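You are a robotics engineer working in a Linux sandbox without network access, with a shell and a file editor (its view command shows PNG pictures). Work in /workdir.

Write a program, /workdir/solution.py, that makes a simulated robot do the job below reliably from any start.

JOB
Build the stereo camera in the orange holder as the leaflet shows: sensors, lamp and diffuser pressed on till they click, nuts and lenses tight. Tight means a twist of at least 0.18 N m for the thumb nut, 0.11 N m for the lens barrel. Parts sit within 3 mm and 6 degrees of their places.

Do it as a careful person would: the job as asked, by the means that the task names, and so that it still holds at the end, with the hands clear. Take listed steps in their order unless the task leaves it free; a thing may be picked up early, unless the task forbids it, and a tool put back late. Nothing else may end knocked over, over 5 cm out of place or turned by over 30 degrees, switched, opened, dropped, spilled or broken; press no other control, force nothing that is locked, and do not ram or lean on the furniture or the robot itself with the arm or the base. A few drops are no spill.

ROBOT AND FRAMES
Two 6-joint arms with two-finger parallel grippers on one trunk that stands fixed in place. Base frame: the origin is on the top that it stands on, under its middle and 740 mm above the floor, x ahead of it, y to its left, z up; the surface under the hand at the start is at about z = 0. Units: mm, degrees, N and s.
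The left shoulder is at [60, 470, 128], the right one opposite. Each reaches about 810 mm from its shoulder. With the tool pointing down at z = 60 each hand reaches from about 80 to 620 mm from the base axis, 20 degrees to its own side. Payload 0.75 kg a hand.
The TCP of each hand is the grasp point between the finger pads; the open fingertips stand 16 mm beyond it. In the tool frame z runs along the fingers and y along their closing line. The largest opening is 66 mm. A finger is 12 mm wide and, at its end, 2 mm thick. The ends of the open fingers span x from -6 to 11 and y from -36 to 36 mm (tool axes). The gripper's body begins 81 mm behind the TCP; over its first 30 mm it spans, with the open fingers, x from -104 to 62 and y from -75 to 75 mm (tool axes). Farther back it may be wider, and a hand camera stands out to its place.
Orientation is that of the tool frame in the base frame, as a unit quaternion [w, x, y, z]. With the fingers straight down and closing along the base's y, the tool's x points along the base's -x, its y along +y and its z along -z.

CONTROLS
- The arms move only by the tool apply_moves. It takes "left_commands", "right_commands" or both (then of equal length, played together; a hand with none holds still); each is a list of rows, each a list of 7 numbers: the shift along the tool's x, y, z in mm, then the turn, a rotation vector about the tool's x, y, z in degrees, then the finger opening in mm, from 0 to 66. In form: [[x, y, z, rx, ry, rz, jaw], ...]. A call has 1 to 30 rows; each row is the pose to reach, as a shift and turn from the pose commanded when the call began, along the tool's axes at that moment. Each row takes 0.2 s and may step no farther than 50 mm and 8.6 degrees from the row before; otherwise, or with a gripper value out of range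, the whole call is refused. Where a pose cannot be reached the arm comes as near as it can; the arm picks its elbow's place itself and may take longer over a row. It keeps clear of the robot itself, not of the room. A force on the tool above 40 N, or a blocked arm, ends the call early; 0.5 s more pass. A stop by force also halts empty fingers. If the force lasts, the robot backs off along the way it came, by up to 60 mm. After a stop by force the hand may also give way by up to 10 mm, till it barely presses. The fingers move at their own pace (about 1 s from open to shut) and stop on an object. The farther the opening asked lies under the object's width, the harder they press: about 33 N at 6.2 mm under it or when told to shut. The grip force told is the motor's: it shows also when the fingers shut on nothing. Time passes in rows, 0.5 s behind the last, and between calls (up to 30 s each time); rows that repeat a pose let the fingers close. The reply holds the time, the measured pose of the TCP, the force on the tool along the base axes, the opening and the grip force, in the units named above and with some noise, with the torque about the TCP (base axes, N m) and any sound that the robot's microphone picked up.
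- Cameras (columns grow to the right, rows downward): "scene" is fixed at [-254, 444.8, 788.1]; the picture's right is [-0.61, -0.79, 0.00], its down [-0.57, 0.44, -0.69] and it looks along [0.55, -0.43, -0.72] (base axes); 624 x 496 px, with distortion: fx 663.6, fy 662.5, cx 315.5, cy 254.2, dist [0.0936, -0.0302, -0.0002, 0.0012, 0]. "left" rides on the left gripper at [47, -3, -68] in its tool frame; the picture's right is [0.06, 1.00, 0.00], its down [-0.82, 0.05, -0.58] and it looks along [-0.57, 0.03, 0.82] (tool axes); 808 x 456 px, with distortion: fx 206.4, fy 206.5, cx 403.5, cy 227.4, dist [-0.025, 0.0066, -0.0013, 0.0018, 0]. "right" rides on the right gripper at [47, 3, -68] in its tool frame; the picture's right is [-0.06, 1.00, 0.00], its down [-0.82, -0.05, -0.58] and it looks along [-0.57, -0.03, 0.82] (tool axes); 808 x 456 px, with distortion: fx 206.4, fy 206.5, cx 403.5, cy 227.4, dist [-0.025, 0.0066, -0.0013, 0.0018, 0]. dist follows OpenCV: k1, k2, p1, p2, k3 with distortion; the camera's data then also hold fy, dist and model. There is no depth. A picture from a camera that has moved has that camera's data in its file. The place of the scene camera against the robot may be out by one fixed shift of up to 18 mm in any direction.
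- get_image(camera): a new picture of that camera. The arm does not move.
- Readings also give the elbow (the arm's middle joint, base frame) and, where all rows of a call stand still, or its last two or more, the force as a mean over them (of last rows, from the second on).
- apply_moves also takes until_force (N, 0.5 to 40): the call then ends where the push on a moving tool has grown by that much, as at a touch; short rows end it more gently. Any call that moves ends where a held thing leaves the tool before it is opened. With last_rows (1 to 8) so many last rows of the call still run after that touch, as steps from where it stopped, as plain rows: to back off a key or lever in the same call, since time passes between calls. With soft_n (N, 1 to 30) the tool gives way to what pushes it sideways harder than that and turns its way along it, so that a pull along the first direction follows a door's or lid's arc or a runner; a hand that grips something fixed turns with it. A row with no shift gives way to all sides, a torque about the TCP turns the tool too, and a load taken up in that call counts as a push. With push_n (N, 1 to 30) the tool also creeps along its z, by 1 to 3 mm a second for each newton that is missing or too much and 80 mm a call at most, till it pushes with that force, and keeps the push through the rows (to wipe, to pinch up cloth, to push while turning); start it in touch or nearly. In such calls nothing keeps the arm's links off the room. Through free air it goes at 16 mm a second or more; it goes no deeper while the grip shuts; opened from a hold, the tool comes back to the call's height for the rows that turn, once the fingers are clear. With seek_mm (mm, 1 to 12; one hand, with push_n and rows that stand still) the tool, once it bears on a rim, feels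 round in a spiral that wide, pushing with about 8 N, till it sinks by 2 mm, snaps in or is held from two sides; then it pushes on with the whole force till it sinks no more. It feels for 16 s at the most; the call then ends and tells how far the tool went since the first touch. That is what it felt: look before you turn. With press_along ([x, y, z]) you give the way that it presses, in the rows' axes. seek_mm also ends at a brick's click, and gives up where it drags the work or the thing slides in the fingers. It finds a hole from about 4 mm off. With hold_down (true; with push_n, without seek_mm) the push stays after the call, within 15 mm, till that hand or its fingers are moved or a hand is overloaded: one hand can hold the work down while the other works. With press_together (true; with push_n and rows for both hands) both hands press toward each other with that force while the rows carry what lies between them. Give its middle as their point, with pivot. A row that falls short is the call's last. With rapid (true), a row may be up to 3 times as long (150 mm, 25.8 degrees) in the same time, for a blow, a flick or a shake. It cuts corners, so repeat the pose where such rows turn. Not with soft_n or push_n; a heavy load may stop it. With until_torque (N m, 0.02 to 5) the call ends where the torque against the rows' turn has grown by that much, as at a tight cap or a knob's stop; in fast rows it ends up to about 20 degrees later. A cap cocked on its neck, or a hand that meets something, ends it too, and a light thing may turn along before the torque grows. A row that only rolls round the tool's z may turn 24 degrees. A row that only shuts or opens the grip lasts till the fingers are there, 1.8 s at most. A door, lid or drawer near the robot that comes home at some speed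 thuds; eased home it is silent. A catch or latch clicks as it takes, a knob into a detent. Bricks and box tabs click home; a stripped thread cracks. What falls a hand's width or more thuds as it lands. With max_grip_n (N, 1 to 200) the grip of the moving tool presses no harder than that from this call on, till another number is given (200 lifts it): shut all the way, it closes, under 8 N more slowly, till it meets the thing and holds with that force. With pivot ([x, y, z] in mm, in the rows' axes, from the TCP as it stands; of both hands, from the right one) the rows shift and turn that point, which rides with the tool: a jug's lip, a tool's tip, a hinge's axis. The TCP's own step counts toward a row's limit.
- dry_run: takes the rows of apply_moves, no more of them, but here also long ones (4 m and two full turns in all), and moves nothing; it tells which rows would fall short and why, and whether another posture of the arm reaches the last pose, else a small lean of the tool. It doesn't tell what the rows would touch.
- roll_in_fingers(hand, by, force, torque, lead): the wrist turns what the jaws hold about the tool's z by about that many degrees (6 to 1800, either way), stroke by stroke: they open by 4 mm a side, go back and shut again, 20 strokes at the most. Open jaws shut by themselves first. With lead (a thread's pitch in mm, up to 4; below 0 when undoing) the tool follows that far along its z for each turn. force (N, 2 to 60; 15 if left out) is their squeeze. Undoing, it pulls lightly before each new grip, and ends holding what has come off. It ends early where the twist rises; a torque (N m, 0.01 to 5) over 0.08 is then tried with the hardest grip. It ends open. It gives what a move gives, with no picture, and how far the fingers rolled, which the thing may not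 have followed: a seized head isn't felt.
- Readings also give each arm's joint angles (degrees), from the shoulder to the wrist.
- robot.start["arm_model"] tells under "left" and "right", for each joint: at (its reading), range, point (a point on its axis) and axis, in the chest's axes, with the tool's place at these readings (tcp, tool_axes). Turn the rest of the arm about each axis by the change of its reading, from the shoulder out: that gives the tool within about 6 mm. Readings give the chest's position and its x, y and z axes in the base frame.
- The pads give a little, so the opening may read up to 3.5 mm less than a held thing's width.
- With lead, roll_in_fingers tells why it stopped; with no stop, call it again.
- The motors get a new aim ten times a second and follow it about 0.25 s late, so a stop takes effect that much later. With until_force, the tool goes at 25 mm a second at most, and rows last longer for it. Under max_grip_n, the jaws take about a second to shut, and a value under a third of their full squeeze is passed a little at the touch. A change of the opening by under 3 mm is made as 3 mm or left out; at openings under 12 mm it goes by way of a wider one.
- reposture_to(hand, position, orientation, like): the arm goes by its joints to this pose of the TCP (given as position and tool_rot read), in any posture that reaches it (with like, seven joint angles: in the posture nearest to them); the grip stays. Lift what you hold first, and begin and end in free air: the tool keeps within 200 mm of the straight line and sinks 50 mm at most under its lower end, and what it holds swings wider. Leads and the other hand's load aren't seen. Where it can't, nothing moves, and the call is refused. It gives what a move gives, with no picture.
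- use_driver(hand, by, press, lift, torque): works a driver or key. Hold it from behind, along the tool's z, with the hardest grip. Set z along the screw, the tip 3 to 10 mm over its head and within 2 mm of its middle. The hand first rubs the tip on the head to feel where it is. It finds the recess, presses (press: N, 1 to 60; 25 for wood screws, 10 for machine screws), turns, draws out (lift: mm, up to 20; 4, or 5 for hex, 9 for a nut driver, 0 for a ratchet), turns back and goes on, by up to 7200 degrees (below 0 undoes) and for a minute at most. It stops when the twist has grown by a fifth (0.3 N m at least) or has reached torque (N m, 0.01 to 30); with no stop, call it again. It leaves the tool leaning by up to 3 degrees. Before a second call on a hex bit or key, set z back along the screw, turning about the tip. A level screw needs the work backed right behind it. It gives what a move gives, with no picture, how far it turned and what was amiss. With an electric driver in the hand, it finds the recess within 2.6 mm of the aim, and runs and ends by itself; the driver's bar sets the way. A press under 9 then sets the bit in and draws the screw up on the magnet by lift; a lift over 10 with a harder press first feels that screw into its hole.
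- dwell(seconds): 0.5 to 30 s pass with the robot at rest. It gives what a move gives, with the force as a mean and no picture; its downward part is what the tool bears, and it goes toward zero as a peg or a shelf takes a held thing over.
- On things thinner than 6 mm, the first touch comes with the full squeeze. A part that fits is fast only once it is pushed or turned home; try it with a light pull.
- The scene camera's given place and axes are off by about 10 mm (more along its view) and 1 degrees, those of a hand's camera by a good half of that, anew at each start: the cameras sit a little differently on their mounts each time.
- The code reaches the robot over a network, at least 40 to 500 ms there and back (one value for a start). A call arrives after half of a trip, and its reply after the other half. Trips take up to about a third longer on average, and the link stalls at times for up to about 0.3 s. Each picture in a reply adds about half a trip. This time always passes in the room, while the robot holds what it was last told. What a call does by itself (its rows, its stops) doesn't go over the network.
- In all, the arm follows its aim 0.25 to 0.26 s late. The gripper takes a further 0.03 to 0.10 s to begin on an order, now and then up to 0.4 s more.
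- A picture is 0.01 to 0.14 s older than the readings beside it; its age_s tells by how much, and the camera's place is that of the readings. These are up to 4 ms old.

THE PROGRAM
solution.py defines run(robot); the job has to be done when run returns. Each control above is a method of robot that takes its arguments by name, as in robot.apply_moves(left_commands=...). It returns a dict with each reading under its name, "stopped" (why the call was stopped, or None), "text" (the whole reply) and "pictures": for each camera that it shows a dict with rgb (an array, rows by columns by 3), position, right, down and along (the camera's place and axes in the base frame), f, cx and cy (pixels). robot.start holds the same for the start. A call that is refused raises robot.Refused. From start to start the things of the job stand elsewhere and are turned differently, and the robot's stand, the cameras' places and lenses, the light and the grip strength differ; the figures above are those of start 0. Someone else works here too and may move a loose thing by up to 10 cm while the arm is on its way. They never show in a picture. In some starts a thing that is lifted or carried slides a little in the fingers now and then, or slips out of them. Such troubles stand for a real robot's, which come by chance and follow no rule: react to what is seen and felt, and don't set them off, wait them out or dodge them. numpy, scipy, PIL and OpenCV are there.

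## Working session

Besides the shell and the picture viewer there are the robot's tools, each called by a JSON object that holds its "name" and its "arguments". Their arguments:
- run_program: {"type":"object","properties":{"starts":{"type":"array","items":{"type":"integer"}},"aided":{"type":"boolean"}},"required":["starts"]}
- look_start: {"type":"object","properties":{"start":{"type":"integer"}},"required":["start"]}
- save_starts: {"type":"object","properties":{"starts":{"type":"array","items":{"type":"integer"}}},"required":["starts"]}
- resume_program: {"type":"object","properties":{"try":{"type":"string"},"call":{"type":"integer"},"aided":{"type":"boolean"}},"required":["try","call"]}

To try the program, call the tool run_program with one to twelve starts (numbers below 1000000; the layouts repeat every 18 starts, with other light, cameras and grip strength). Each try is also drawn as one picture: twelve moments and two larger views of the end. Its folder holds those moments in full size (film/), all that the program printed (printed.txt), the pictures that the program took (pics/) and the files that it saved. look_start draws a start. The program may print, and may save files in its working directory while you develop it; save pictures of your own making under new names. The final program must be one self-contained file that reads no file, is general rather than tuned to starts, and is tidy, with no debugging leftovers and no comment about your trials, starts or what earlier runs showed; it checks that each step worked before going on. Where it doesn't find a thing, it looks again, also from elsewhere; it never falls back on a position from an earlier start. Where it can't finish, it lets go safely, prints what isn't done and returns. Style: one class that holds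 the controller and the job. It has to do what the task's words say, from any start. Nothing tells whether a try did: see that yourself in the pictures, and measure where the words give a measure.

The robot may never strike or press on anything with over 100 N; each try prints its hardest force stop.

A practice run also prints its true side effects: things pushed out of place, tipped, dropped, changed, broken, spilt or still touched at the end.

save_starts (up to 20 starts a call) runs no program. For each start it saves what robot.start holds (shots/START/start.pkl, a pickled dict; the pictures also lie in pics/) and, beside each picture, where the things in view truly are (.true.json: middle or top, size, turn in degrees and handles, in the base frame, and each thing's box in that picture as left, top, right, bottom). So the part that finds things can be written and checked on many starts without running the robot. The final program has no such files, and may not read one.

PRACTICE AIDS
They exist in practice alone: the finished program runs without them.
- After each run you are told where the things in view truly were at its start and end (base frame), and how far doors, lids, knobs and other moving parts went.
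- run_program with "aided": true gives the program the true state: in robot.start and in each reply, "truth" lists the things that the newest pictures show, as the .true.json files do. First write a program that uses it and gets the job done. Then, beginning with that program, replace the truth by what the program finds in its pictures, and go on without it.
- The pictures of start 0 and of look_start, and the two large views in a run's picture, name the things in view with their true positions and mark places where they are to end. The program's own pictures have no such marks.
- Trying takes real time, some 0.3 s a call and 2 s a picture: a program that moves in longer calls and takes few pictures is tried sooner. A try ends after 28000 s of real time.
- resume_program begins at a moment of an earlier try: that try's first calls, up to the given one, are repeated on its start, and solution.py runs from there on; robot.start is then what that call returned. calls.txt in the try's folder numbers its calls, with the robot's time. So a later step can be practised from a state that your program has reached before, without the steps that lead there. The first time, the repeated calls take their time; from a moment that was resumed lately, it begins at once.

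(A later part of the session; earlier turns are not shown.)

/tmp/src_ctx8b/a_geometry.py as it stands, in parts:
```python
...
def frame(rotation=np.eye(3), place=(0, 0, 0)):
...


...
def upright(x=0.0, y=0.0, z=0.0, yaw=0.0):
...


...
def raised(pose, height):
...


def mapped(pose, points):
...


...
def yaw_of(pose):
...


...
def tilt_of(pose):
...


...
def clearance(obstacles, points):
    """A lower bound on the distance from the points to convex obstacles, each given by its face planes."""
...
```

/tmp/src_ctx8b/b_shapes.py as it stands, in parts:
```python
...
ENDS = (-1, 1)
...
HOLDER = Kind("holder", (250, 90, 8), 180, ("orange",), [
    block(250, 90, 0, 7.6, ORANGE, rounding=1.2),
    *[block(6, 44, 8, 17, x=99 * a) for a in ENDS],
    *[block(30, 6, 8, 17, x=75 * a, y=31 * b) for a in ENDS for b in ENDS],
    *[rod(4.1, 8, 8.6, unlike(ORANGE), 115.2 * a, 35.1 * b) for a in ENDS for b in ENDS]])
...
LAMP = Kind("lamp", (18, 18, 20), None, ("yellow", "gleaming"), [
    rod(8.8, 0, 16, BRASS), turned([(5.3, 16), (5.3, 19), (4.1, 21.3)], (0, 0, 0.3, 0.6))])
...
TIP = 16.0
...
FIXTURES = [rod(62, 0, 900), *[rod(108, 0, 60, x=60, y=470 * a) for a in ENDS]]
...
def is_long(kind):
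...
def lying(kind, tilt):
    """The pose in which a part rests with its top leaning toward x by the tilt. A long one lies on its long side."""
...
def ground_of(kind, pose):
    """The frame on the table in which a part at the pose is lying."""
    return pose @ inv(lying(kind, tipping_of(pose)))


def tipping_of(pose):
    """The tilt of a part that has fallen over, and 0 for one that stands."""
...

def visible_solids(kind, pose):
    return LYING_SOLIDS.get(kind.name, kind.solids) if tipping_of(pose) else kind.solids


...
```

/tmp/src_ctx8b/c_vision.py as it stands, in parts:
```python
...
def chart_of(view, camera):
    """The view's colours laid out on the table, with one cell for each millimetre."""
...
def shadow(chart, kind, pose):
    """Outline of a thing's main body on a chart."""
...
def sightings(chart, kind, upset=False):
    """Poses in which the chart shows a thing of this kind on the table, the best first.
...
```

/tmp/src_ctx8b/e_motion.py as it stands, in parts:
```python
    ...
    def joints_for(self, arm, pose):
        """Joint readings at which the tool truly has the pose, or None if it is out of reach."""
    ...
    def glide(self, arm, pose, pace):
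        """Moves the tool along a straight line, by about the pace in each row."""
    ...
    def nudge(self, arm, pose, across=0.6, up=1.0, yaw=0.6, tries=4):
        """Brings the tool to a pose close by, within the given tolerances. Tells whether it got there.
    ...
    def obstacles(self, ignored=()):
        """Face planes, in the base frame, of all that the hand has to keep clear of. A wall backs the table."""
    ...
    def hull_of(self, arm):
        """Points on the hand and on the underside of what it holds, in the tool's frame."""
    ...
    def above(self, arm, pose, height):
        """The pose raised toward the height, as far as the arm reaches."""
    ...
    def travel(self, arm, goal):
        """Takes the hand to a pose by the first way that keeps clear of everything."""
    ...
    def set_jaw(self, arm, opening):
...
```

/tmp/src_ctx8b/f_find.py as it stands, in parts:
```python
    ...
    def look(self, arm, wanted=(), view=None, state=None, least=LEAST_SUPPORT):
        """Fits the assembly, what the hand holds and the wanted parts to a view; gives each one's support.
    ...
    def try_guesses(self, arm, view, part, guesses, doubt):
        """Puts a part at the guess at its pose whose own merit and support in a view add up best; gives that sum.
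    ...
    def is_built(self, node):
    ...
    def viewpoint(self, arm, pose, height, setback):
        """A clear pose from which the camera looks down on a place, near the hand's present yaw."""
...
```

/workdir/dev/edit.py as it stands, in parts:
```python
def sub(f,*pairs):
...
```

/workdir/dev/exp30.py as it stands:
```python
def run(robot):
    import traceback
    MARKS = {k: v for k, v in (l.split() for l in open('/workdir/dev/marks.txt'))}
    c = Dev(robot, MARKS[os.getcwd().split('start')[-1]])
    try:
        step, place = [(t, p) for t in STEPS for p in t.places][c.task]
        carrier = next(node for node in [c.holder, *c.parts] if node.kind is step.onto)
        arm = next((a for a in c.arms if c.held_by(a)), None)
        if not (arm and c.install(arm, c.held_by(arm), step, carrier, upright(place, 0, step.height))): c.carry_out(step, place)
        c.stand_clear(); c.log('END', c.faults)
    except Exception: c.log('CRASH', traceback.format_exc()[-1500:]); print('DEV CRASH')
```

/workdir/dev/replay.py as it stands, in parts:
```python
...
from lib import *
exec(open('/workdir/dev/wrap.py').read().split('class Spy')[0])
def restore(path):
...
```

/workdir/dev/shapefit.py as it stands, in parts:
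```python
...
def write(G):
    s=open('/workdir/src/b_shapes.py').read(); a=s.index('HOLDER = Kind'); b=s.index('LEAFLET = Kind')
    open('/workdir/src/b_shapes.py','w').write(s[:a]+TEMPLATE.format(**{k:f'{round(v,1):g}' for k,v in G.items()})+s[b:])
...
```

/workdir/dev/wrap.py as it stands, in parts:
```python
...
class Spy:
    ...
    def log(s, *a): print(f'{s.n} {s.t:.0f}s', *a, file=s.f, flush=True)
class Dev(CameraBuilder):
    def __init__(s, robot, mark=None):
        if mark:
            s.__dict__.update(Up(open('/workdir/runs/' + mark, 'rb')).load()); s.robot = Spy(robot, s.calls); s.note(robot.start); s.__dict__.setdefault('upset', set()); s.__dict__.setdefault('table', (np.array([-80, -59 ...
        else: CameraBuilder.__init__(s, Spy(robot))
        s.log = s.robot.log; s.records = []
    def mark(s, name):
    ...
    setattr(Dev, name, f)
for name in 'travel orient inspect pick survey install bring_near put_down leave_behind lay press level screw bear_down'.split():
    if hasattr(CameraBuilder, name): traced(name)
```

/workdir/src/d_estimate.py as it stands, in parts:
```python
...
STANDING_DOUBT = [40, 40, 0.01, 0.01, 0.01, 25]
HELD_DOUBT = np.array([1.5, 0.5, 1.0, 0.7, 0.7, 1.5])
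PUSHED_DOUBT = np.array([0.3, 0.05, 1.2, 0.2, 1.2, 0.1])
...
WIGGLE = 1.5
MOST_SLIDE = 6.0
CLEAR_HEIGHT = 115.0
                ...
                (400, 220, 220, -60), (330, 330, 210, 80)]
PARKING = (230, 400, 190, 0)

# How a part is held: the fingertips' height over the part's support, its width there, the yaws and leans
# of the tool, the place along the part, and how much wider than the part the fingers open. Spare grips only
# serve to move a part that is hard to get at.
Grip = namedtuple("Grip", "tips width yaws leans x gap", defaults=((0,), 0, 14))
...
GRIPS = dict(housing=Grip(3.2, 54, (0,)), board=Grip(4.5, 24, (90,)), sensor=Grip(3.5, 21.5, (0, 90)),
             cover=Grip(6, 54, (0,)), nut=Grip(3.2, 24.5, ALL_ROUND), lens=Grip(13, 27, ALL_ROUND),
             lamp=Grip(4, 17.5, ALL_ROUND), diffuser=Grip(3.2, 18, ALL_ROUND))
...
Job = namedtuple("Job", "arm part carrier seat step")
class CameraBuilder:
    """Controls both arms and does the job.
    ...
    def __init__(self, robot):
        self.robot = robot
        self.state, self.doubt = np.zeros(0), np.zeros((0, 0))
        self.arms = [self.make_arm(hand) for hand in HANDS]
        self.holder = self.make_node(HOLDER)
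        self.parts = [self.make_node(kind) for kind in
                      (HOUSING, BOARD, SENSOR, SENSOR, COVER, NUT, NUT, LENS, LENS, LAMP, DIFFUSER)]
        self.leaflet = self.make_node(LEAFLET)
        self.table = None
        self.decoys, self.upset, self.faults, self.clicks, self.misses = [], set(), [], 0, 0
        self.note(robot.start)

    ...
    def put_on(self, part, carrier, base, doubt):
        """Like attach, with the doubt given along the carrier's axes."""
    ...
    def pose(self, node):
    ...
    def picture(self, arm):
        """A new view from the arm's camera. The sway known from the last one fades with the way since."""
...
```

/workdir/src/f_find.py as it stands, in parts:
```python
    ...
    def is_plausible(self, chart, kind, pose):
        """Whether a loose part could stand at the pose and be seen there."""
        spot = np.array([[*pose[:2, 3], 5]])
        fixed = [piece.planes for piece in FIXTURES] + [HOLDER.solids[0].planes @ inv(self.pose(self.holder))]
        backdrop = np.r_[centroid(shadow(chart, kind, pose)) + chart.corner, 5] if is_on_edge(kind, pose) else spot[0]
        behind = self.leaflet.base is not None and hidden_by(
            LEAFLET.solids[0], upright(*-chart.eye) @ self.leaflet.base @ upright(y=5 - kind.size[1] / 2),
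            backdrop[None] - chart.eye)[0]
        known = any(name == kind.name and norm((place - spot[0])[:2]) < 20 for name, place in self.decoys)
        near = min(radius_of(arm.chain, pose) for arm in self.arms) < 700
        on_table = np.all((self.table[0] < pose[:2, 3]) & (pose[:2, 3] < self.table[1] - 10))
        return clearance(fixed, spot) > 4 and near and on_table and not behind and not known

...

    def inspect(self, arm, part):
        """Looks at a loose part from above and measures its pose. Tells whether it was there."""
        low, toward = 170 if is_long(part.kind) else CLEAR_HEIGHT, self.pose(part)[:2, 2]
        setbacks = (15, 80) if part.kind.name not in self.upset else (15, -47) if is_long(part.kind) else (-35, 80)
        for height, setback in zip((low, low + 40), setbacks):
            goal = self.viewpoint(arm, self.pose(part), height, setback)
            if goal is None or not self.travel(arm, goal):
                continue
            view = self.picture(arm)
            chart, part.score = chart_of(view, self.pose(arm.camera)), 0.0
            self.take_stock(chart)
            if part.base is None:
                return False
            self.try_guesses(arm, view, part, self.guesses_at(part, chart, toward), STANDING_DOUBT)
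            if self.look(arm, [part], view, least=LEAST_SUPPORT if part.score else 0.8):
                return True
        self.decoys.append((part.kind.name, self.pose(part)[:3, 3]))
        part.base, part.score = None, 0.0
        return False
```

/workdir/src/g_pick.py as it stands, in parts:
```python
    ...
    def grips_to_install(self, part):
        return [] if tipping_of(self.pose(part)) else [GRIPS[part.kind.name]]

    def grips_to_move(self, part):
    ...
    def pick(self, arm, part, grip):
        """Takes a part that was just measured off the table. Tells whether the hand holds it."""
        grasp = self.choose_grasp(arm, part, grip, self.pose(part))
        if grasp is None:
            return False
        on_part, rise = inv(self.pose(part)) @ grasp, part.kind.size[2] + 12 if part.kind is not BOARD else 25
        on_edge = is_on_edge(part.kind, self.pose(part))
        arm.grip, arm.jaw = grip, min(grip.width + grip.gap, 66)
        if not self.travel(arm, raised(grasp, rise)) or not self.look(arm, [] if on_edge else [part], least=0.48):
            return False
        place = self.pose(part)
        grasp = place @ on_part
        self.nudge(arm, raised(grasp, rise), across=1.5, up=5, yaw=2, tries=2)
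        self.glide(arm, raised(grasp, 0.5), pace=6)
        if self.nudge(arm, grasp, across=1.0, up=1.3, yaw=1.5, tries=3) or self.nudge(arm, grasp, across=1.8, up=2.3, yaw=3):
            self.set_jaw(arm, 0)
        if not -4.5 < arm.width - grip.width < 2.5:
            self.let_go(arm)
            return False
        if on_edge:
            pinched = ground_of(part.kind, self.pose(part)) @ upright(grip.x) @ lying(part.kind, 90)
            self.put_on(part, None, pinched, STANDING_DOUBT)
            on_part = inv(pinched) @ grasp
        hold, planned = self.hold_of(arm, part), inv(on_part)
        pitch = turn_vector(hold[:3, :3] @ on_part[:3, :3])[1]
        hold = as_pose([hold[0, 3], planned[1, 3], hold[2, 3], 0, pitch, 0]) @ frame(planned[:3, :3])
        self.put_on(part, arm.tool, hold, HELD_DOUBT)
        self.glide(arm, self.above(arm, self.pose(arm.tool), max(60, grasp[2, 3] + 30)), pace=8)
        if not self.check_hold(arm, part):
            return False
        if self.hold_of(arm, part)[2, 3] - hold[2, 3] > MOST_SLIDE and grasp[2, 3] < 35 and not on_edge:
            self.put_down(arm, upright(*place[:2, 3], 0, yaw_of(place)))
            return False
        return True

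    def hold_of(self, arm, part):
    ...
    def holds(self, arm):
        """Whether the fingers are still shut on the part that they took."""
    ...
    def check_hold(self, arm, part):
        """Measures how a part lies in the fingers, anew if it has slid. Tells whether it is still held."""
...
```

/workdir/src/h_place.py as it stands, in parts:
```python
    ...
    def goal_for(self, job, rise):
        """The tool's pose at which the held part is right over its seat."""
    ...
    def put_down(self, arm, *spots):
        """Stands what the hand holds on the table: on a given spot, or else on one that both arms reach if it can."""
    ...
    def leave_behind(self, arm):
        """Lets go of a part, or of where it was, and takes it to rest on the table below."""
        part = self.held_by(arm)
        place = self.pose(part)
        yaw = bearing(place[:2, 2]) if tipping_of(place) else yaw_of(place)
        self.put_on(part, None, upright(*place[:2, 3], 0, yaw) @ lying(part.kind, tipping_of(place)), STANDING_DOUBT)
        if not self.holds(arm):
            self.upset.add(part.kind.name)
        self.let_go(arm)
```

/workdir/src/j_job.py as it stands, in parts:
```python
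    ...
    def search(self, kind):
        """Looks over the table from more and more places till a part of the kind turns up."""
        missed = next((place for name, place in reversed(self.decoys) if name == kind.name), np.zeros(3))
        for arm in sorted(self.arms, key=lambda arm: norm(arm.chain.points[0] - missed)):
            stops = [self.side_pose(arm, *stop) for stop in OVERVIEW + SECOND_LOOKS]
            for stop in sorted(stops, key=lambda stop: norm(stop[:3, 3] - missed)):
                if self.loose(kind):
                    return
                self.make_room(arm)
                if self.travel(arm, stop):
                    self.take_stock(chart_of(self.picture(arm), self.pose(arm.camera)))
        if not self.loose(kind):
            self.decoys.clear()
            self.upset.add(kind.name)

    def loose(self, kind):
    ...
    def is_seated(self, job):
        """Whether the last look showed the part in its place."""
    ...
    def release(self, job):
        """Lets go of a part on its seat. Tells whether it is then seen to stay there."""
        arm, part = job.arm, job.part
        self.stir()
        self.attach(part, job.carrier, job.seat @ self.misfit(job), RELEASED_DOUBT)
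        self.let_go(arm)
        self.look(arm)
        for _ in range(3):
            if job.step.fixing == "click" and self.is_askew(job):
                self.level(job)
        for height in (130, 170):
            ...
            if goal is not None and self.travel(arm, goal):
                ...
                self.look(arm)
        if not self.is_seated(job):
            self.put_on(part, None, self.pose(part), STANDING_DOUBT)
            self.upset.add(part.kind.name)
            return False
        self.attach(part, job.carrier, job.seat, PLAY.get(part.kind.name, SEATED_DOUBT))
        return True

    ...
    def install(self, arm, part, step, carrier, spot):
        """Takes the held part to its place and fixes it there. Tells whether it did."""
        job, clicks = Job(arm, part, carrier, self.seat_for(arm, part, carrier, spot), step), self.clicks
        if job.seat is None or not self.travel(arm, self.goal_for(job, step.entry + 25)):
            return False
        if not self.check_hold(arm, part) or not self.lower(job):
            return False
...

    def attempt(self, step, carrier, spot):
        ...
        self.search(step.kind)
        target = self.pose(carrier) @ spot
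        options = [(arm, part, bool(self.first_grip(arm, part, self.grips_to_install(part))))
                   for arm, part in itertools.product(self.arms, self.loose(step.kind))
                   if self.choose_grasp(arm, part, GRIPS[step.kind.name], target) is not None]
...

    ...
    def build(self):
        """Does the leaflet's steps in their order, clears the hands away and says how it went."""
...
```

{"name": "resume_program", "arguments": {"try": "050_start108", "call": 52, "aided": true}}

```text
start 108: the program ran to its end; ended at 160 s after 41 calls; force stops 0; side effects: none; picture: runs/053_start108/film.png
truly, at the start (base frame, mm): camera housing middle [132.0, 188.0, 24.0], turned -130.0 degrees; camera board middle [311.0, 212.0, 8.0], turned -56.0 degrees; camera cover middle [376.0, -246.0, 15.0], turned -85.0 degrees; image sensor middle [412.0, 130.0, 7.0], turned 37.0 degrees; thumb nut middle [227.0, -75.0, 6.0], turned -1.0 degrees; lens barrel middle [178.0, -365.0, 14.0], turned 51.0 degrees; image sensor middle [462.0, 266.0, 7.0], turned 33.0 degrees; thumb nut middle [227.0, -468.0, 6.0], turned -120.0 degrees; lens barrel middle [415.0, -78.0, 14.0], turned -175.0 degrees; fill lamp middle [462.0, -1.0, 11.0], turned 164.0 degrees; lamp diffuser middle [206.0, -128.0, 8.0], turned -179.0 degrees; camera leaflet middle [589.0, -20.0, 133.0], turned -90.0 degrees
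truly, at the end (base frame, mm): camera housing middle [339.0, -20.0, 32.0], turned -90.0 degrees; camera board middle [340.0, -20.0, 32.0], turned -90.0 degrees; camera cover middle [376.0, -246.0, 15.0], turned -85.0 degrees; image sensor middle [412.0, 130.0, 7.0], turned 37.0 degrees; thumb nut middle [227.0, -75.0, 6.0], turned -1.0 degrees; lens barrel middle [178.0, -365.0, 14.0], turned 51.0 degrees; image sensor middle [462.0, 266.0, 7.0], turned 33.0 degrees; thumb nut middle [227.0, -468.0, 6.0], turned -120.0 degrees; lens barrel middle [415.0, -78.0, 14.0], turned -175.0 degrees; fill lamp middle [462.0, -1.0, 11.0], turned 164.0 degrees; lamp diffuser middle [206.0, -128.0, 8.0], turned -179.0 degrees
```

```bash
cd /workdir; for r in 051 052 053; do grep -v " fit \|from tool\|stroke\|orient" runs/${r}_*/log.txt | cut -c1-140 | head -24; echo; done
```

```text
415 855s travel r [391.  -1. 106.] gap [-0.4 -1.  -3.5 -0.3  0.2  0. ] -> True 
416 855s MARK high lens
418 859s    hover [0.3 0.4 8.5 0.1 0.2 0. ] F[ 9. 12.  2.] w26.8 g32.8
419 866s    wiggled [-0.1  0.1  0.7  0.2 -0.1 -0.1] F[ 8.  8. 13.] w26.8 g32.8
420 866s    lowered True [ 0.3 -0.2  1.3  0.3  0.6 -0.2] F[ 8.  8. 13.] w26.8 g32.8
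420 866s    truth [390, 65]z45 107 t0 [390, -7]z48 -147 t0
422 869s bear_down r 3 -> 12.7 F[-1. -3.  0.] w26.8 g33.0
429 878s bear_down r 3 -> 12.2 F[ 7. 11.  5.] w26.1 g33.1
445 915s    * apply_moves stopped in row 13 (right hand): the torque grew by the amount asked; the commanded pose is now the measured on {}
451 922s    truth [390, 65]z45 107 t0 [390, -7]z45 -174 t0
452 924s    * apply_moves stopped in row 4 (right hand): the torque grew by the amount asked; the commanded pose is now the measured one {}
453 925s   tighten True by 15 0.25 h -0.1 tool [-0.3 -0.4 27.7] F[-6. -9.  0.] w26.8 g33.1
453 925s screw  -> tight 
453 925s    release [-0.   0.  -0.1 -0.2 -0.   0. ] F[-6. -9.  0.] w26.8 g33.1
456 929s   seated True lens 0.91 [ 0.2  0.2 -0.9  0.1  0.1 -0.1]
456 929s   seated True lens 0.91 [ 0.2  0.2 -0.9  0.1  0.1 -0.1]
456 929s   seated True lens 0.91 [ 0.2  0.2 -0.9  0.1  0.1 -0.1]
456 929s    truth [390, 65]z45 107 t0 [390, -7]z45 172 t0
456 929s install r lens [-36.    0.   23.2  -0.    0.  -15. ] cover [-0.3  0.1 14.1  0.  -0.   0. ] [-36.   0.  23.] gap [-425.7    4.3  -95
458 933s travel l [230. 400. 190.] gap [ 0.4  0.2 -0.5  0.1  0.2  0.1] -> True 
461 940s travel r [ 230. -400.  190.] gap [ 1.1 -0.5 -0.4 -0.   0.4  0. ] -> True 
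461 940s END []

173 424s travel r [392. -18. 103.] gap [ 0.5  0.8  1.8  0.3 -0.2 -0.2] -> True 
174 424s MARK high cover
177 430s    hover [ 0.   0.2 36.1  0.1 -0.1 -0.1] F[-4. -6. -4.] w53.4 g25.0
178 437s    wiggled [ 2.3 -0.8 14.5 -0.5 -0.8 -0.2] F[5. 7. 1.] w53.4 g25.8
179 437s    lowered True [ 2.3 -0.7 14.5 -0.4 -0.6 -0.1] F[5. 7. 1.] w53.4 g25.8
179 437s    truth [390, -22]z36 90 t1
182 444s bear_down r 4 -> 17.9 F[-11. -15.  -3.] w53.4 g25.7
184 448s    hover [ 0.2 -0.1  3.7 -0.3 -0.3  0.1] F[-1. -1. -4.] w53.4 g26.3
185 454s    wiggled [-0.4  0.7 -0.7  0.2  0.1  0.1] F[-6. -6.  3.] w53.4 g26.0
188 460s bear_down r 4 -> 16.1 F[ -8. -11.  -5.] w53.4 g25.8
189 460s lay  -> True 
189 460s    release [ 1.1 -0.3  0.9  0.2 -0.3  0.1] F[ -8. -11.  -5.] w53.4 g25.8
192 465s   seated True cover 0.88 [ 1.  -0.2 -0.3  0.1 -0.4  0.1]
192 465s   seated True cover 0.88 [ 1.  -0.2 -0.3  0.1 -0.4  0.1]
192 465s   seated True cover 0.88 [ 1.  -0.2 -0.3  0.1 -0.4  0.1]
192 465s    truth [390, -21]z22 90 t0
192 465s install r cover [  0.   -0.   14.3   0.   -0.  180. ] housing [-0.4 -0.2  8.   0.   0.  -0.1] [ 0.  0. 14.] gap [-392.4   16.9  -74
194 469s travel l [230. 400. 190.] gap [-0.3 -0.4 -0.3 -0.1  0.   0. ] -> True 
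196 476s travel r [ 230. -400.  190.] gap [-0.5 -1.6 -1.7  0.   0.4 -0.1] -> True 
196 476s END []

52 0s MARK task 1 board
53 91s travel l [309. 199. 170.] gap [ 0.7  0.3 -0.9  0.   0.  -0. ] -> True 
54 91s inspect l board [309.6 213.8  -0.    0.    0.  124.5] -> True 
55 96s travel l [312. 215.  45.] gap [-0.1  0.5  0.1 -0.1 -0.1 -0.1] -> True 
61 104s   SLID True [ 0.1  0.   7.7 -0.1  0.6 -0.1] w 23.0
62 107s travel l [312. 215.  63.] gap [-1.   0.6  0.4 -0.  -0.2  0. ] -> True 
66 113s bear_down l 4 -> 13.4 F[-3.  3.  1.] w23.0 g29.7
68 117s leave_behind l -> None F[-2.  2. -2.] w36.7 g0.2
68 117s put_down l [310. 214.   0.] gap [ -1.7  -0.4 -89.8 176.5 -33.1   1.1] -> None F[-2.  2. -2.] w36.7 g0.2
68 117s pick l board [310.7 213.    0.    0.    0.  124.3] grip24/1 -> False F[-2.  2. -2.] w36.7 g0.2
69 119s travel l [298. 205. 170.] gap [ 0.1  0.3  1.   0.1  0.  -0.2] -> True 
70 119s inspect l board [310.3 212.7   0.   -0.    0.  124.3] -> True 
71 122s travel l [313. 214.  46.] gap [ 0.8  0.7  0.2 -0.1  0.1 -0. ] -> True 
76 129s pick l board [ -0.1  -2.2  21.7  -0.2  -0.5 -90.2] grip24/1 -> True F[-2.  3. -3.] w23.0 g30.0
77 133s travel l [342. -19. 102.] gap [ 1.3  0.2 -2.8  0.3 -0.1  0.2] -> True 
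78 133s MARK high board
80 136s    hover [ 0.6 -0.1 35.9  0.1 -0.2  0. ] F[ 2. -4.  0.] w23.0 g30.1
81 142s    wiggled [ 1.4  1.4 13.7  0.4 -0.6 -0.1] F[ 4. -7.  1.] w23.0 g29.8
82 142s    lowered True [ 1.1  1.3 13.6  0.4 -0.4 -0. ] F[ 4. -7.  1.] w23.0 g29.8
82 142s    truth [339, -19]z38 -90 t0
85 147s bear_down l 4 -> 17.4 F[-6. 11. -3.] w23.0 g29.8
86 147s lay  -> True 
86 147s    release [-0.   0.2  0.8  0.  -0.  -0. ] F[-6. 11. -3.] w23.0 g29.8
89 151s   seated True board 0.91 [-0.2 -0.1 -0.3  0.2 -0.1  0.1]
```

```bash
cd /workdir; cat > /tmp/e2.py <<'E'
import sys; sys.path.insert(0,'/workdir/dev')
from edit import *
sub('g_pick.py','''        if not self.check_hold(arm, part):
            return False
        if self.hold_of(arm, part)[2, 3] - hold[2, 3] > MOST_SLIDE and grasp[2, 3] < 35 and not on_edge:
            self.put_down(arm, upright(*place[:2, 3], 0, yaw_of(place)))
            return False
        return True
''','''        return self.check_hold(arm, part)
''','''        place = self.pose(part)
        grasp = place @ on_part
''','''        grasp = self.pose(part) @ on_part
''','''        return [] if tipping_of(self.pose(part)) else [GRIPS[part.kind.name]]
''','''        pose = self.pose(part)
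        return [] if tipping_of(pose) or is_perched(part.kind, pose) else [GRIPS[part.kind.name]]
''','''        self.put_on(part, arm.tool, hold, HELD_DOUBT)
        self.glide(''','''        self.put_on(part, arm.tool, hold, HELD_DOUBT)
        self.fallen = None
        self.glide(''','"""Takes a part that was just measured off the table. Tells whether the hand holds it."""','"""Takes up a part that was just measured. Tells whether the hand holds it."""')
sub('b_shapes.py','''def visible_solids(''','''def is_perched(kind, pose):
    """Whether a part rests on something higher than the table."""
    return ground_of(kind, pose)[2, 3] > 3


def visible_solids(''','"""The frame on the table in which a part at the pose is lying."""','"""The frame, on what bears it, in which a part at the pose is lying."""')
sub('d_estimate.py','HELD_DOUBT =','PERCHED_DOUBT = {False: [20, 20, 3, 4, 4, 25], True: [20, 20, 8, 12, 12, 10]}\nHELD_DOUBT =',
'PARKING = (230, 400, 190, 0)\n','PARKING = (230, 400, 190, 0)\n\n# Heights at which a part that falls on the holder or the assembly may come to rest.\nLEVELS = (8, 17, 26, 36, 46, 62)\n',
'        self.table = None\n','        self.table = self.fallen = None\n')
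sub('f_find.py','''    def inspect(self, arm, part):
        """Looks at a loose part from above and measures its pose. Tells whether it was there."""
''','''    def mislay(self, part, pose):
        """Takes a part to have fallen, and to lie anyhow near the pose."""
        self.put_on(part, None, pose, STANDING_DOUBT)
        self.upset.add(part.kind.name)
        self.fallen = part

    def gap_to_holder(self, pose):
        return clearance([HOLDER.solids[0].planes @ inv(self.pose(self.holder))], np.array([[*pose[:2, 3], 4]]))

    def perches(self, kind, view, camera):
        """Poses, each with a merit, in which a view shows a loose part of the kind on the holder or the assembly."""
        guesses = []
        for level in LEVELS:
            chart = chart_of(view, raised(camera, -level))
            taken = np.zeros(chart.seen.shape, np.uint8)
            for part in self.parts:
                if self.is_built(part) and part.kind.hues == kind.hues:
                    cv2.fillConvexPoly(taken, shadow(chart, part.kind, raised(self.pose(part), -level)).round().astype(np.int32), 1)
            chart.classes.update({hue: chart.classes[hue] & (taken == 0) for hue in kind.hues}, table=chart.seen)
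            found = [entry for entry in sightings(chart, kind, True) if self.gap_to_holder(entry.pose) < kind.size[0] / 3]
            guesses += [(0.5 * entry.score, raised(entry.pose, level)) for entry in found[:4]]
        return guesses

    def find_perched(self, arm, part):
        """Looks whether a part that fell near the holder has come to rest on it or on the assembly."""
        fell = self.pose(part)
        places = [fell, *(self.pose(self.holder) @ upright(60 * end) for end in ENDS)] if self.gap_to_holder(fell) < 100 else []
        for place in places:
            goal = self.viewpoint(arm, place, 170, 15)
            if goal is not None and self.travel(arm, goal):
                view = self.picture(arm)
                guesses = self.perches(part.kind, view, self.pose(arm.camera))
                if guesses and self.try_guesses(arm, view, part, guesses, PERCHED_DOUBT[is_long(part.kind)]):
                    if self.look(arm, [part], view, least=0.6) and is_perched(part.kind, self.pose(part)):
                        return True
                self.mislay(part, fell)
        return False

    def inspect(self, arm, part):
        """Looks at a loose part from above and measures its pose. Tells whether it was there."""
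        if part is self.fallen and self.find_perched(arm, part):
            return True
''','''        fixed = [piece.planes for piece in FIXTURES] + [HOLDER.solids[0].planes @ inv(self.pose(self.holder))]
''','''        room = min(clearance([piece.planes for piece in FIXTURES], spot), self.gap_to_holder(pose))
''','return clearance(fixed, spot) > 4 and near','return room > 4 and near')
sub('h_place.py','''        self.put_on(part, None, upright(*place[:2, 3], 0, yaw) @ lying(part.kind, tipping_of(place)), STANDING_DOUBT)
        if not self.holds(arm):
            self.upset.add(part.kind.name)
''','''        below = upright(*place[:2, 3], 0, yaw) @ lying(part.kind, tipping_of(place))
        if self.holds(arm):
            self.put_on(part, None, below, STANDING_DOUBT)
        else:
            self.mislay(part, below)
''')
sub('j_job.py','''            self.decoys.clear()
            self.upset.add(kind.name)
''','''            self.decoys.clear()
            self.mislay(next(part for part in self.parts if part.kind is kind and part.carrier is None), self.pose(self.holder))
''','''        if not self.is_seated(job):
            self.put_on(part, None, self.pose(part), STANDING_DOUBT)
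            self.upset.add(part.kind.name)
            return False
''','''        if not self.is_seated(job):
            if job.step.fixing == "lay" or part.support <= 0.35:
                self.mislay(part, self.pose(part))
                return False
            self.faults.append(f"a {part.kind.name} is fixed on, but looks high or askew")
''','''        job, clicks = Job(''','''        if self.hold_of(arm, part)[2, 3] > TIP + arm.grip.tips + MOST_SLIDE:
            self.put_down(arm, upright(*self.pose(part)[:2, 3], 0, yaw_of(self.pose(part))))
            return False
        job, clicks = Job(''','''        """Takes the held part to its place and fixes it there. Tells whether it did."""
''','''        """Takes the held part to its place and fixes it there. Tells whether it did.

        A part that has slid to the fingertips is set down again, to be taken anew.
        """
''','''        target = self.pose(carrier) @ spot
''','''        target = self.pose(carrier) @ spot
        parts = [part for part in self.loose(step.kind) if part is self.fallen] or self.loose(step.kind)
''','itertools.product(self.arms, self.loose(step.kind))','itertools.product(self.arms, parts)')
sub('d_estimate.py','MOST_SLIDE = 6.0','MOST_SLIDE = 6.5')
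sub('dev/wrap.py',"s.__dict__.setdefault('upset', set());","s.__dict__.setdefault('upset', set()); s.__dict__.setdefault('fallen', None);","bring_near put_down","find_perched bring_near put_down")
E
python3 /tmp/e2.py
cat > dev/exp31.py <<'E'
ATTEMPTS = 8
class Abort(Exception): pass
class Drop(Dev):
    def lower(s, job):
        if s.task < s.first or s.task in s.done: return Dev.lower(s, job)
        s.done.add(s.task); s.job = job; arm, part = job.arm, job.part; rng = np.random.default_rng(s.seed * 20 + s.task)
        if rng.random() < 0.25:
            s.glide(arm, s.goal_for(job, job.step.entry + 3), pace=5); s.check_hold(arm, part); s.nudge(arm, s.goal_for(job, job.step.entry + 3), up=2); how = 'guide'
        else:
            for _ in range(30):
                x, y, yaw = rng.uniform(-1, 1, 3) * ([25, 20, 20] if is_long(part.kind) else [85, 22, 30])
                spot = s.pose(s.holder) @ upright(x, y); here = s.pose(arm.tool)
                goal = upright(*spot[:2, 3], rng.uniform(max(here[2, 3] - 15, 85), 115), yaw) @ frame(here[:3, :3])
                if s.joints_for(arm, goal) is not None and clearance(s.obstacles(), mapped(goal, s.hull_of(arm))) > 4: break
            s.travel(arm, goal); how = f'at {x:.0f} {y:.0f} {yaw:.0f} z{goal[2, 3]:.0f}'
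        s.set_jaw(arm, min(arm.width + 10, 66)); s.glide(arm, s.above(arm, s.pose(arm.tool), 130), pace=8); s.set_jaw(arm, 0)
        s.picture(arm); s.log('DROP', part.kind.name, how); s.rel(part); s.mark('dropped'); return False
    def rel(s, part):
        H = inv(s.pose(s.holder))
        s.log('   TRUE', *[f"{mapped(H, np.array(t['centre'])).round()} t{t['tilt']}" for t in s.robot.truth if part.kind.name in t['name'] and (part.kind is not LAMP or 'fill' in t['name'])])
    def perches(s, kind, view, camera):
        g = CameraBuilder.perches(s, kind, view, camera); s.log('   perches', len(g))
        s.mark('view'); pickle.dump((tuple(view), s.robot.truth), open(f'view{s.robot.n:04d}.pkl', 'wb')); return g
    def find_perched(s, arm, part):
        r = Dev.find_perched(s, arm, part); p = s.pose(part)
        s.log('PERCH', r, mapped(inv(s.pose(s.holder)) @ p, np.array([0, 0, (max(q.starts[:, 2].max() for q in part.kind.solids)) / 2])).round(), 't', round(tilt_of(p)), 'sup', round(getattr(part, 'support', 0), 2)); s.rel(part); return r
    def search(s, kind):
        s.searches += not s.loose(kind)
        if s.searches > 2: raise Abort
        return Dev.search(s, kind)
    def carry_out(s, step, place):
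        s.searches = 0; r = Dev.carry_out(s, step, place); s.log('TASK', s.task, r); return r
def run(robot):
    import traceback
    c = Drop(robot); c.seed = int(os.getcwd().split('start')[-1]); c.first = [0, 1, 2, 4, 5, 7, 0, 9][c.seed % 8]; c.done = set()
    try: c.build(); c.log('END')
    except Abort: c.log('ABORT'); print('ABORT')
    except Exception: c.log('CRASH', traceback.format_exc()[-1500:]); print('DEV CRASH')
E
./build.sh dev/wrap.py dev/exp31.py
```

```text
(no output)
```

{"name": "run_program", "arguments": {"starts": [112,113,114,115,116,117], "aided": true}}

```text
start 112: the program ran to its end; ended at 435 s after 207 calls; force stops 0; side effects: none; picture: runs/054_start112/film.png
truly, at the start (base frame, mm): camera housing middle [62.0, 276.0, 24.0], turned 69.0 degrees; camera board middle [333.0, 371.0, 8.0], turned -85.0 degrees; camera cover middle [404.0, -260.0, 15.0], turned 9.0 degrees; image sensor middle [239.0, 282.0, 7.0], turned -179.0 degrees; thumb nut middle [235.0, -301.0, 6.0], turned -45.0 degrees; lens barrel middle [183.0, -131.0, 14.0], turned -49.0 degrees; image sensor middle [400.0, 469.0, 7.0], turned -79.0 degrees; thumb nut middle [127.0, -80.0, 6.0], turned 73.0 degrees; lens barrel middle [175.0, 63.0, 14.0], turned -173.0 degrees; fill lamp middle [413.0, -12.0, 11.0], turned -101.0 degrees; lamp diffuser middle [357.0, -103.0, 8.0], turned 164.0 degrees; camera leaflet middle [543.0, 179.0, 133.0], turned -91.0 degrees
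truly, at the end (base frame, mm): camera housing middle [289.0, 80.0, 32.0], turned -90.0 degrees; camera board middle [161.0, -16.0, 8.0], turned -60.0 degrees; camera cover middle [404.0, -260.0, 15.0], turned 9.0 degrees; image sensor middle [239.0, 282.0, 7.0], turned -179.0 degrees; thumb nut middle [235.0, -301.0, 6.0], turned -45.0 degrees; lens barrel middle [183.0, -131.0, 14.0], turned -49.0 degrees; image sensor middle [400.0, 469.0, 7.0], turned -79.0 degrees; thumb nut middle [127.0, -80.0, 6.0], turned 73.0 degrees; lens barrel middle [175.0, 63.0, 14.0], turned -173.0 degrees; fill lamp middle [413.0, -12.0, 11.0], turned -101.0 degrees; lamp diffuser middle [357.0, -103.0, 8.0], turned 164.0 degrees; camera leaflet middle [543.0, 179.0, 133.0], turned -91.0 degrees
Not done: a board is not in place; a sensor is not in place; a sensor is not in place; a cover is not in place; a nut is not in place; a nut is not in place; a lens is not in place; a lens is not in place; a lamp is not in place; a diffuser is not in place.

start 113: the program ran to its end; ended at 728 s after 371 calls; force stops 0; side effects: none; picture: runs/054_start113/film.png
truly, at the start (base frame, mm): camera housing middle [180.0, 341.0, 24.0], turned -16.0 degrees; camera board middle [381.0, 1.0, 8.0], turned 101.0 degrees; camera cover middle [412.0, -238.0, 15.0], turned -86.0 degrees; image sensor middle [289.0, 192.0, 7.0], turned 72.0 degrees; thumb nut middle [270.0, -108.0, 6.0], turned 8.0 degrees; lens barrel middle [212.0, -400.0, 14.0], turned -58.0 degrees; image sensor middle [152.0, 216.0, 7.0], turned 106.0 degrees; thumb nut middle [329.0, -203.0, 6.0], turned 168.0 degrees; lens barrel middle [338.0, -132.0, 14.0], turned 22.0 degrees; fill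 lamp middle [252.0, -234.0, 11.0], turned -119.0 degrees; lamp diffuser middle [202.0, -329.0, 8.0], turned -99.0 degrees; camera leaflet middle [536.0, 140.0, 133.0], turned -90.0 degrees
truly, at the end (base frame, mm): camera housing middle [291.0, 29.0, 32.0], turned -90.0 degrees; camera board middle [291.0, 29.0, 32.0], turned -90.0 degrees; camera cover middle [196.0, 25.0, 15.0], turned -89.0 degrees; image sensor middle [291.0, 65.0, 33.0], turned 90.0 degrees; thumb nut middle [270.0, -108.0, 6.0], turned 8.0 degrees; lens barrel middle [212.0, -400.0, 14.0], turned -58.0 degrees; image sensor middle [291.0, -7.0, 33.0], turned 90.0 degrees; thumb nut middle [329.0, -203.0, 6.0], turned 168.0 degrees; lens barrel middle [338.0, -132.0, 14.0], turned 22.0 degrees; fill lamp middle [252.0, -234.0, 11.0], turned -119.0 degrees; lamp diffuser middle [202.0, -329.0, 8.0], turned -99.0 degrees; camera leaflet middle [536.0, 140.0, 133.0], turned -90.0 degrees
Not done: a cover is not in place; a nut is not in place; a nut is not in place; a lens is not in place; a lens is not in place; a lamp is not in place; a diffuser is not in place.

start 114: the program ran to its end; ended at 397 s after 189 calls; force stops 0; side effects: none; picture: runs/054_start114/film.png
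truly, at the start (base frame, mm): camera housing middle [96.0, 197.0, 24.0], turned 67.0 degrees; camera board middle [312.0, 215.0, 8.0], turned -123.0 degrees; camera cover middle [497.0, -325.0, 15.0], turned 175.0 degrees; image sensor middle [504.0, 268.0, 7.0], turned -157.0 degrees; thumb nut middle [423.0, 8.0, 6.0], turned -178.0 degrees; lens barrel middle [237.0, -223.0, 14.0], turned 4.0 degrees; image sensor middle [529.0, 357.0, 7.0], turned -120.0 degrees; thumb nut middle [300.0, -338.0, 6.0], turned -153.0 degrees; lens barrel middle [445.0, -398.0, 14.0], turned -80.0 degrees; fill lamp middle [275.0, -129.0, 11.0], turned 85.0 degrees; lamp diffuser middle [271.0, -172.0, 8.0], turned 3.0 degrees; camera leaflet middle [570.0, -8.0, 133.0], turned -91.0 degrees
truly, at the end (base frame, mm): camera housing middle [341.0, -21.0, 32.0], turned 90.0 degrees; camera board middle [341.0, -21.0, 32.0], turned -90.0 degrees; camera cover middle [497.0, -325.0, 15.0], turned 175.0 degrees; image sensor middle [299.0, 29.0, 19.0], turned -47.0 degrees; thumb nut middle [423.0, 8.0, 6.0], turned -178.0 degrees; lens barrel middle [237.0, -223.0, 14.0], turned 4.0 degrees; image sensor middle [529.0, 357.0, 7.0], turned -120.0 degrees; thumb nut middle [300.0, -338.0, 6.0], turned -153.0 degrees; lens barrel middle [445.0, -398.0, 14.0], turned -80.0 degrees; fill lamp middle [275.0, -129.0, 11.0], turned 85.0 degrees; lamp diffuser middle [271.0, -172.0, 8.0], turned 3.0 degrees
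Not done: a sensor is not in place; a sensor is not in place; a cover is not in place; a nut is not in place; a nut is not in place; a lens is not in place; a lens is not in place; a lamp is not in place; a diffuser is not in place.

start 115: the program ran to its end; ended at 693 s after 282 calls; force stops 0; side effects: none; picture: runs/054_start115/film.png
truly, at the start (base frame, mm): camera housing middle [199.0, 208.0, 24.0], turned -115.0 degrees; camera board middle [358.0, 399.0, 8.0], turned -126.0 degrees; camera cover middle [235.0, -4.0, 15.0], turned 133.0 degrees; image sensor middle [578.0, 352.0, 7.0], turned -36.0 degrees; thumb nut middle [399.0, -46.0, 6.0], turned -96.0 degrees; lens barrel middle [153.0, -223.0, 14.0], turned 83.0 degrees; image sensor middle [512.0, 444.0, 7.0], turned -15.0 degrees; thumb nut middle [321.0, 159.0, 6.0], turned 94.0 degrees; lens barrel middle [450.0, 98.0, 14.0], turned -44.0 degrees; fill lamp middle [436.0, -102.0, 11.0], turned -59.0 degrees; lamp diffuser middle [465.0, -321.0, 8.0], turned -148.0 degrees; camera leaflet middle [628.0, 68.0, 133.0], turned -92.0 degrees
truly, at the end (base frame, mm): camera housing middle [390.0, 130.0, 32.0], turned -90.0 degrees; camera board middle [389.0, 130.0, 32.0], turned -90.0 degrees; camera cover middle [426.0, 108.0, 38.0], turned 77.0 degrees; image sensor middle [389.0, 166.0, 33.0], turned -90.0 degrees; thumb nut middle [399.0, -46.0, 6.0], turned -96.0 degrees; lens barrel middle [153.0, -223.0, 14.0], turned 83.0 degrees; image sensor middle [390.0, 94.0, 33.0], turned -90.0 degrees; thumb nut middle [321.0, 159.0, 6.0], turned 94.0 degrees; lens barrel middle [472.0, 91.0, 14.0], turned -39.0 degrees; fill lamp middle [436.0, -102.0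, 11.0], turned -59.0 degrees; lamp diffuser middle [465.0, -321.0, 8.0], turned -148.0 degrees
Not done: a cover is not in place; a nut is not in place; a nut is not in place; a lens is not in place; a lens is not in place; a lamp is not in place; a diffuser is not in place.

start 116: the program ran to its end; ended at 1325 s after 607 calls; force stops 0; side effects: none; picture: runs/054_start116/film.png
truly, at the start (base frame, mm): camera housing middle [186.0, 291.0, 24.0], turned -11.0 degrees; camera board middle [403.0, 432.0, 8.0], turned 8.0 degrees; camera cover middle [535.0, -363.0, 15.0], turned -63.0 degrees; image sensor middle [281.0, 202.0, 7.0], turned 30.0 degrees; thumb nut middle [437.0, -181.0, 6.0], turned -22.0 degrees; lens barrel middle [465.0, -23.0, 14.0], turned -139.0 degrees; image sensor middle [327.0, 70.0, 7.0], turned 141.0 degrees; thumb nut middle [333.0, -360.0, 6.0], turned 91.0 degrees; lens barrel middle [317.0, -157.0, 14.0], turned -80.0 degrees; fill lamp middle [335.0, -66.0, 11.0], turned 151.0 degrees; lamp diffuser middle [209.0, -177.0, 8.0], turned 106.0 degrees; camera leaflet middle [614.0, 7.0, 133.0], turned -86.0 degrees
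truly, at the end (base frame, mm): camera housing middle [390.0, 29.0, 32.0], turned -90.0 degrees; camera cover middle [390.0, 29.0, 36.0], turned 90.0 degrees; thumb nut middle [389.0, -53.0, 51.0], turned -72.0 degrees; lens barrel middle [390.0, 65.0, 59.0], turned -98.0 degrees; thumb nut middle [391.0, 111.0, 51.0], turned 174.0 degrees; lens barrel middle [390.0, 112.0, 71.0], turned -117.0 degrees; fill lamp middle [335.0, -66.0, 11.0], turned 151.0 degrees; lamp diffuser middle [209.0, -177.0, 8.0], turned 106.0 degrees; camera leaflet middle [614.0, 7.0, 133.0], turned -86.0 degrees
ABORT

start 117: the program ran to its end; ended at 1157 s after 572 calls; force stops 0; side effects: wc lens0 on the floor; picture: runs/054_start117/film.png
truly, at the start (base frame, mm): camera housing middle [322.0, 379.0, 24.0], turned -61.0 degrees; camera board middle [51.0, 205.0, 8.0], turned 54.0 degrees; camera cover middle [274.0, -191.0, 15.0], turned -123.0 degrees; image sensor middle [470.0, 519.0, 7.0], turned 128.0 degrees; thumb nut middle [47.0, -162.0, 6.0], turned -163.0 degrees; lens barrel middle [113.0, -89.0, 14.0], turned -174.0 degrees; image sensor middle [219.0, 166.0, 7.0], turned -111.0 degrees; thumb nut middle [179.0, 51.0, 6.0], turned -178.0 degrees; lens barrel middle [232.0, 92.0, 14.0], turned 90.0 degrees; fill lamp middle [124.0, 80.0, 11.0], turned -35.0 degrees; lamp diffuser middle [145.0, -257.0, 8.0], turned -153.0 degrees; camera leaflet middle [539.0, 130.0, 133.0], turned -90.0 degrees
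truly, at the end (base frame, mm): camera housing middle [168.0, 76.0, 30.0], turned -52.0 degrees; camera cover middle [164.0, 73.0, 28.0], turned 128.0 degrees; thumb nut middle [204.0, 1.0, 22.0], turned 72.0 degrees; thumb nut middle [103.0, 130.0, 22.0], turned 45.0 degrees; lens barrel middle [126.0, 89.0, 18.0], turned -73.0 degrees; fill lamp middle [98.0, 68.0, 11.0], turned -48.0 degrees; lamp diffuser middle [145.0, -257.0, 8.0], turned -153.0 degrees
ABORT
```

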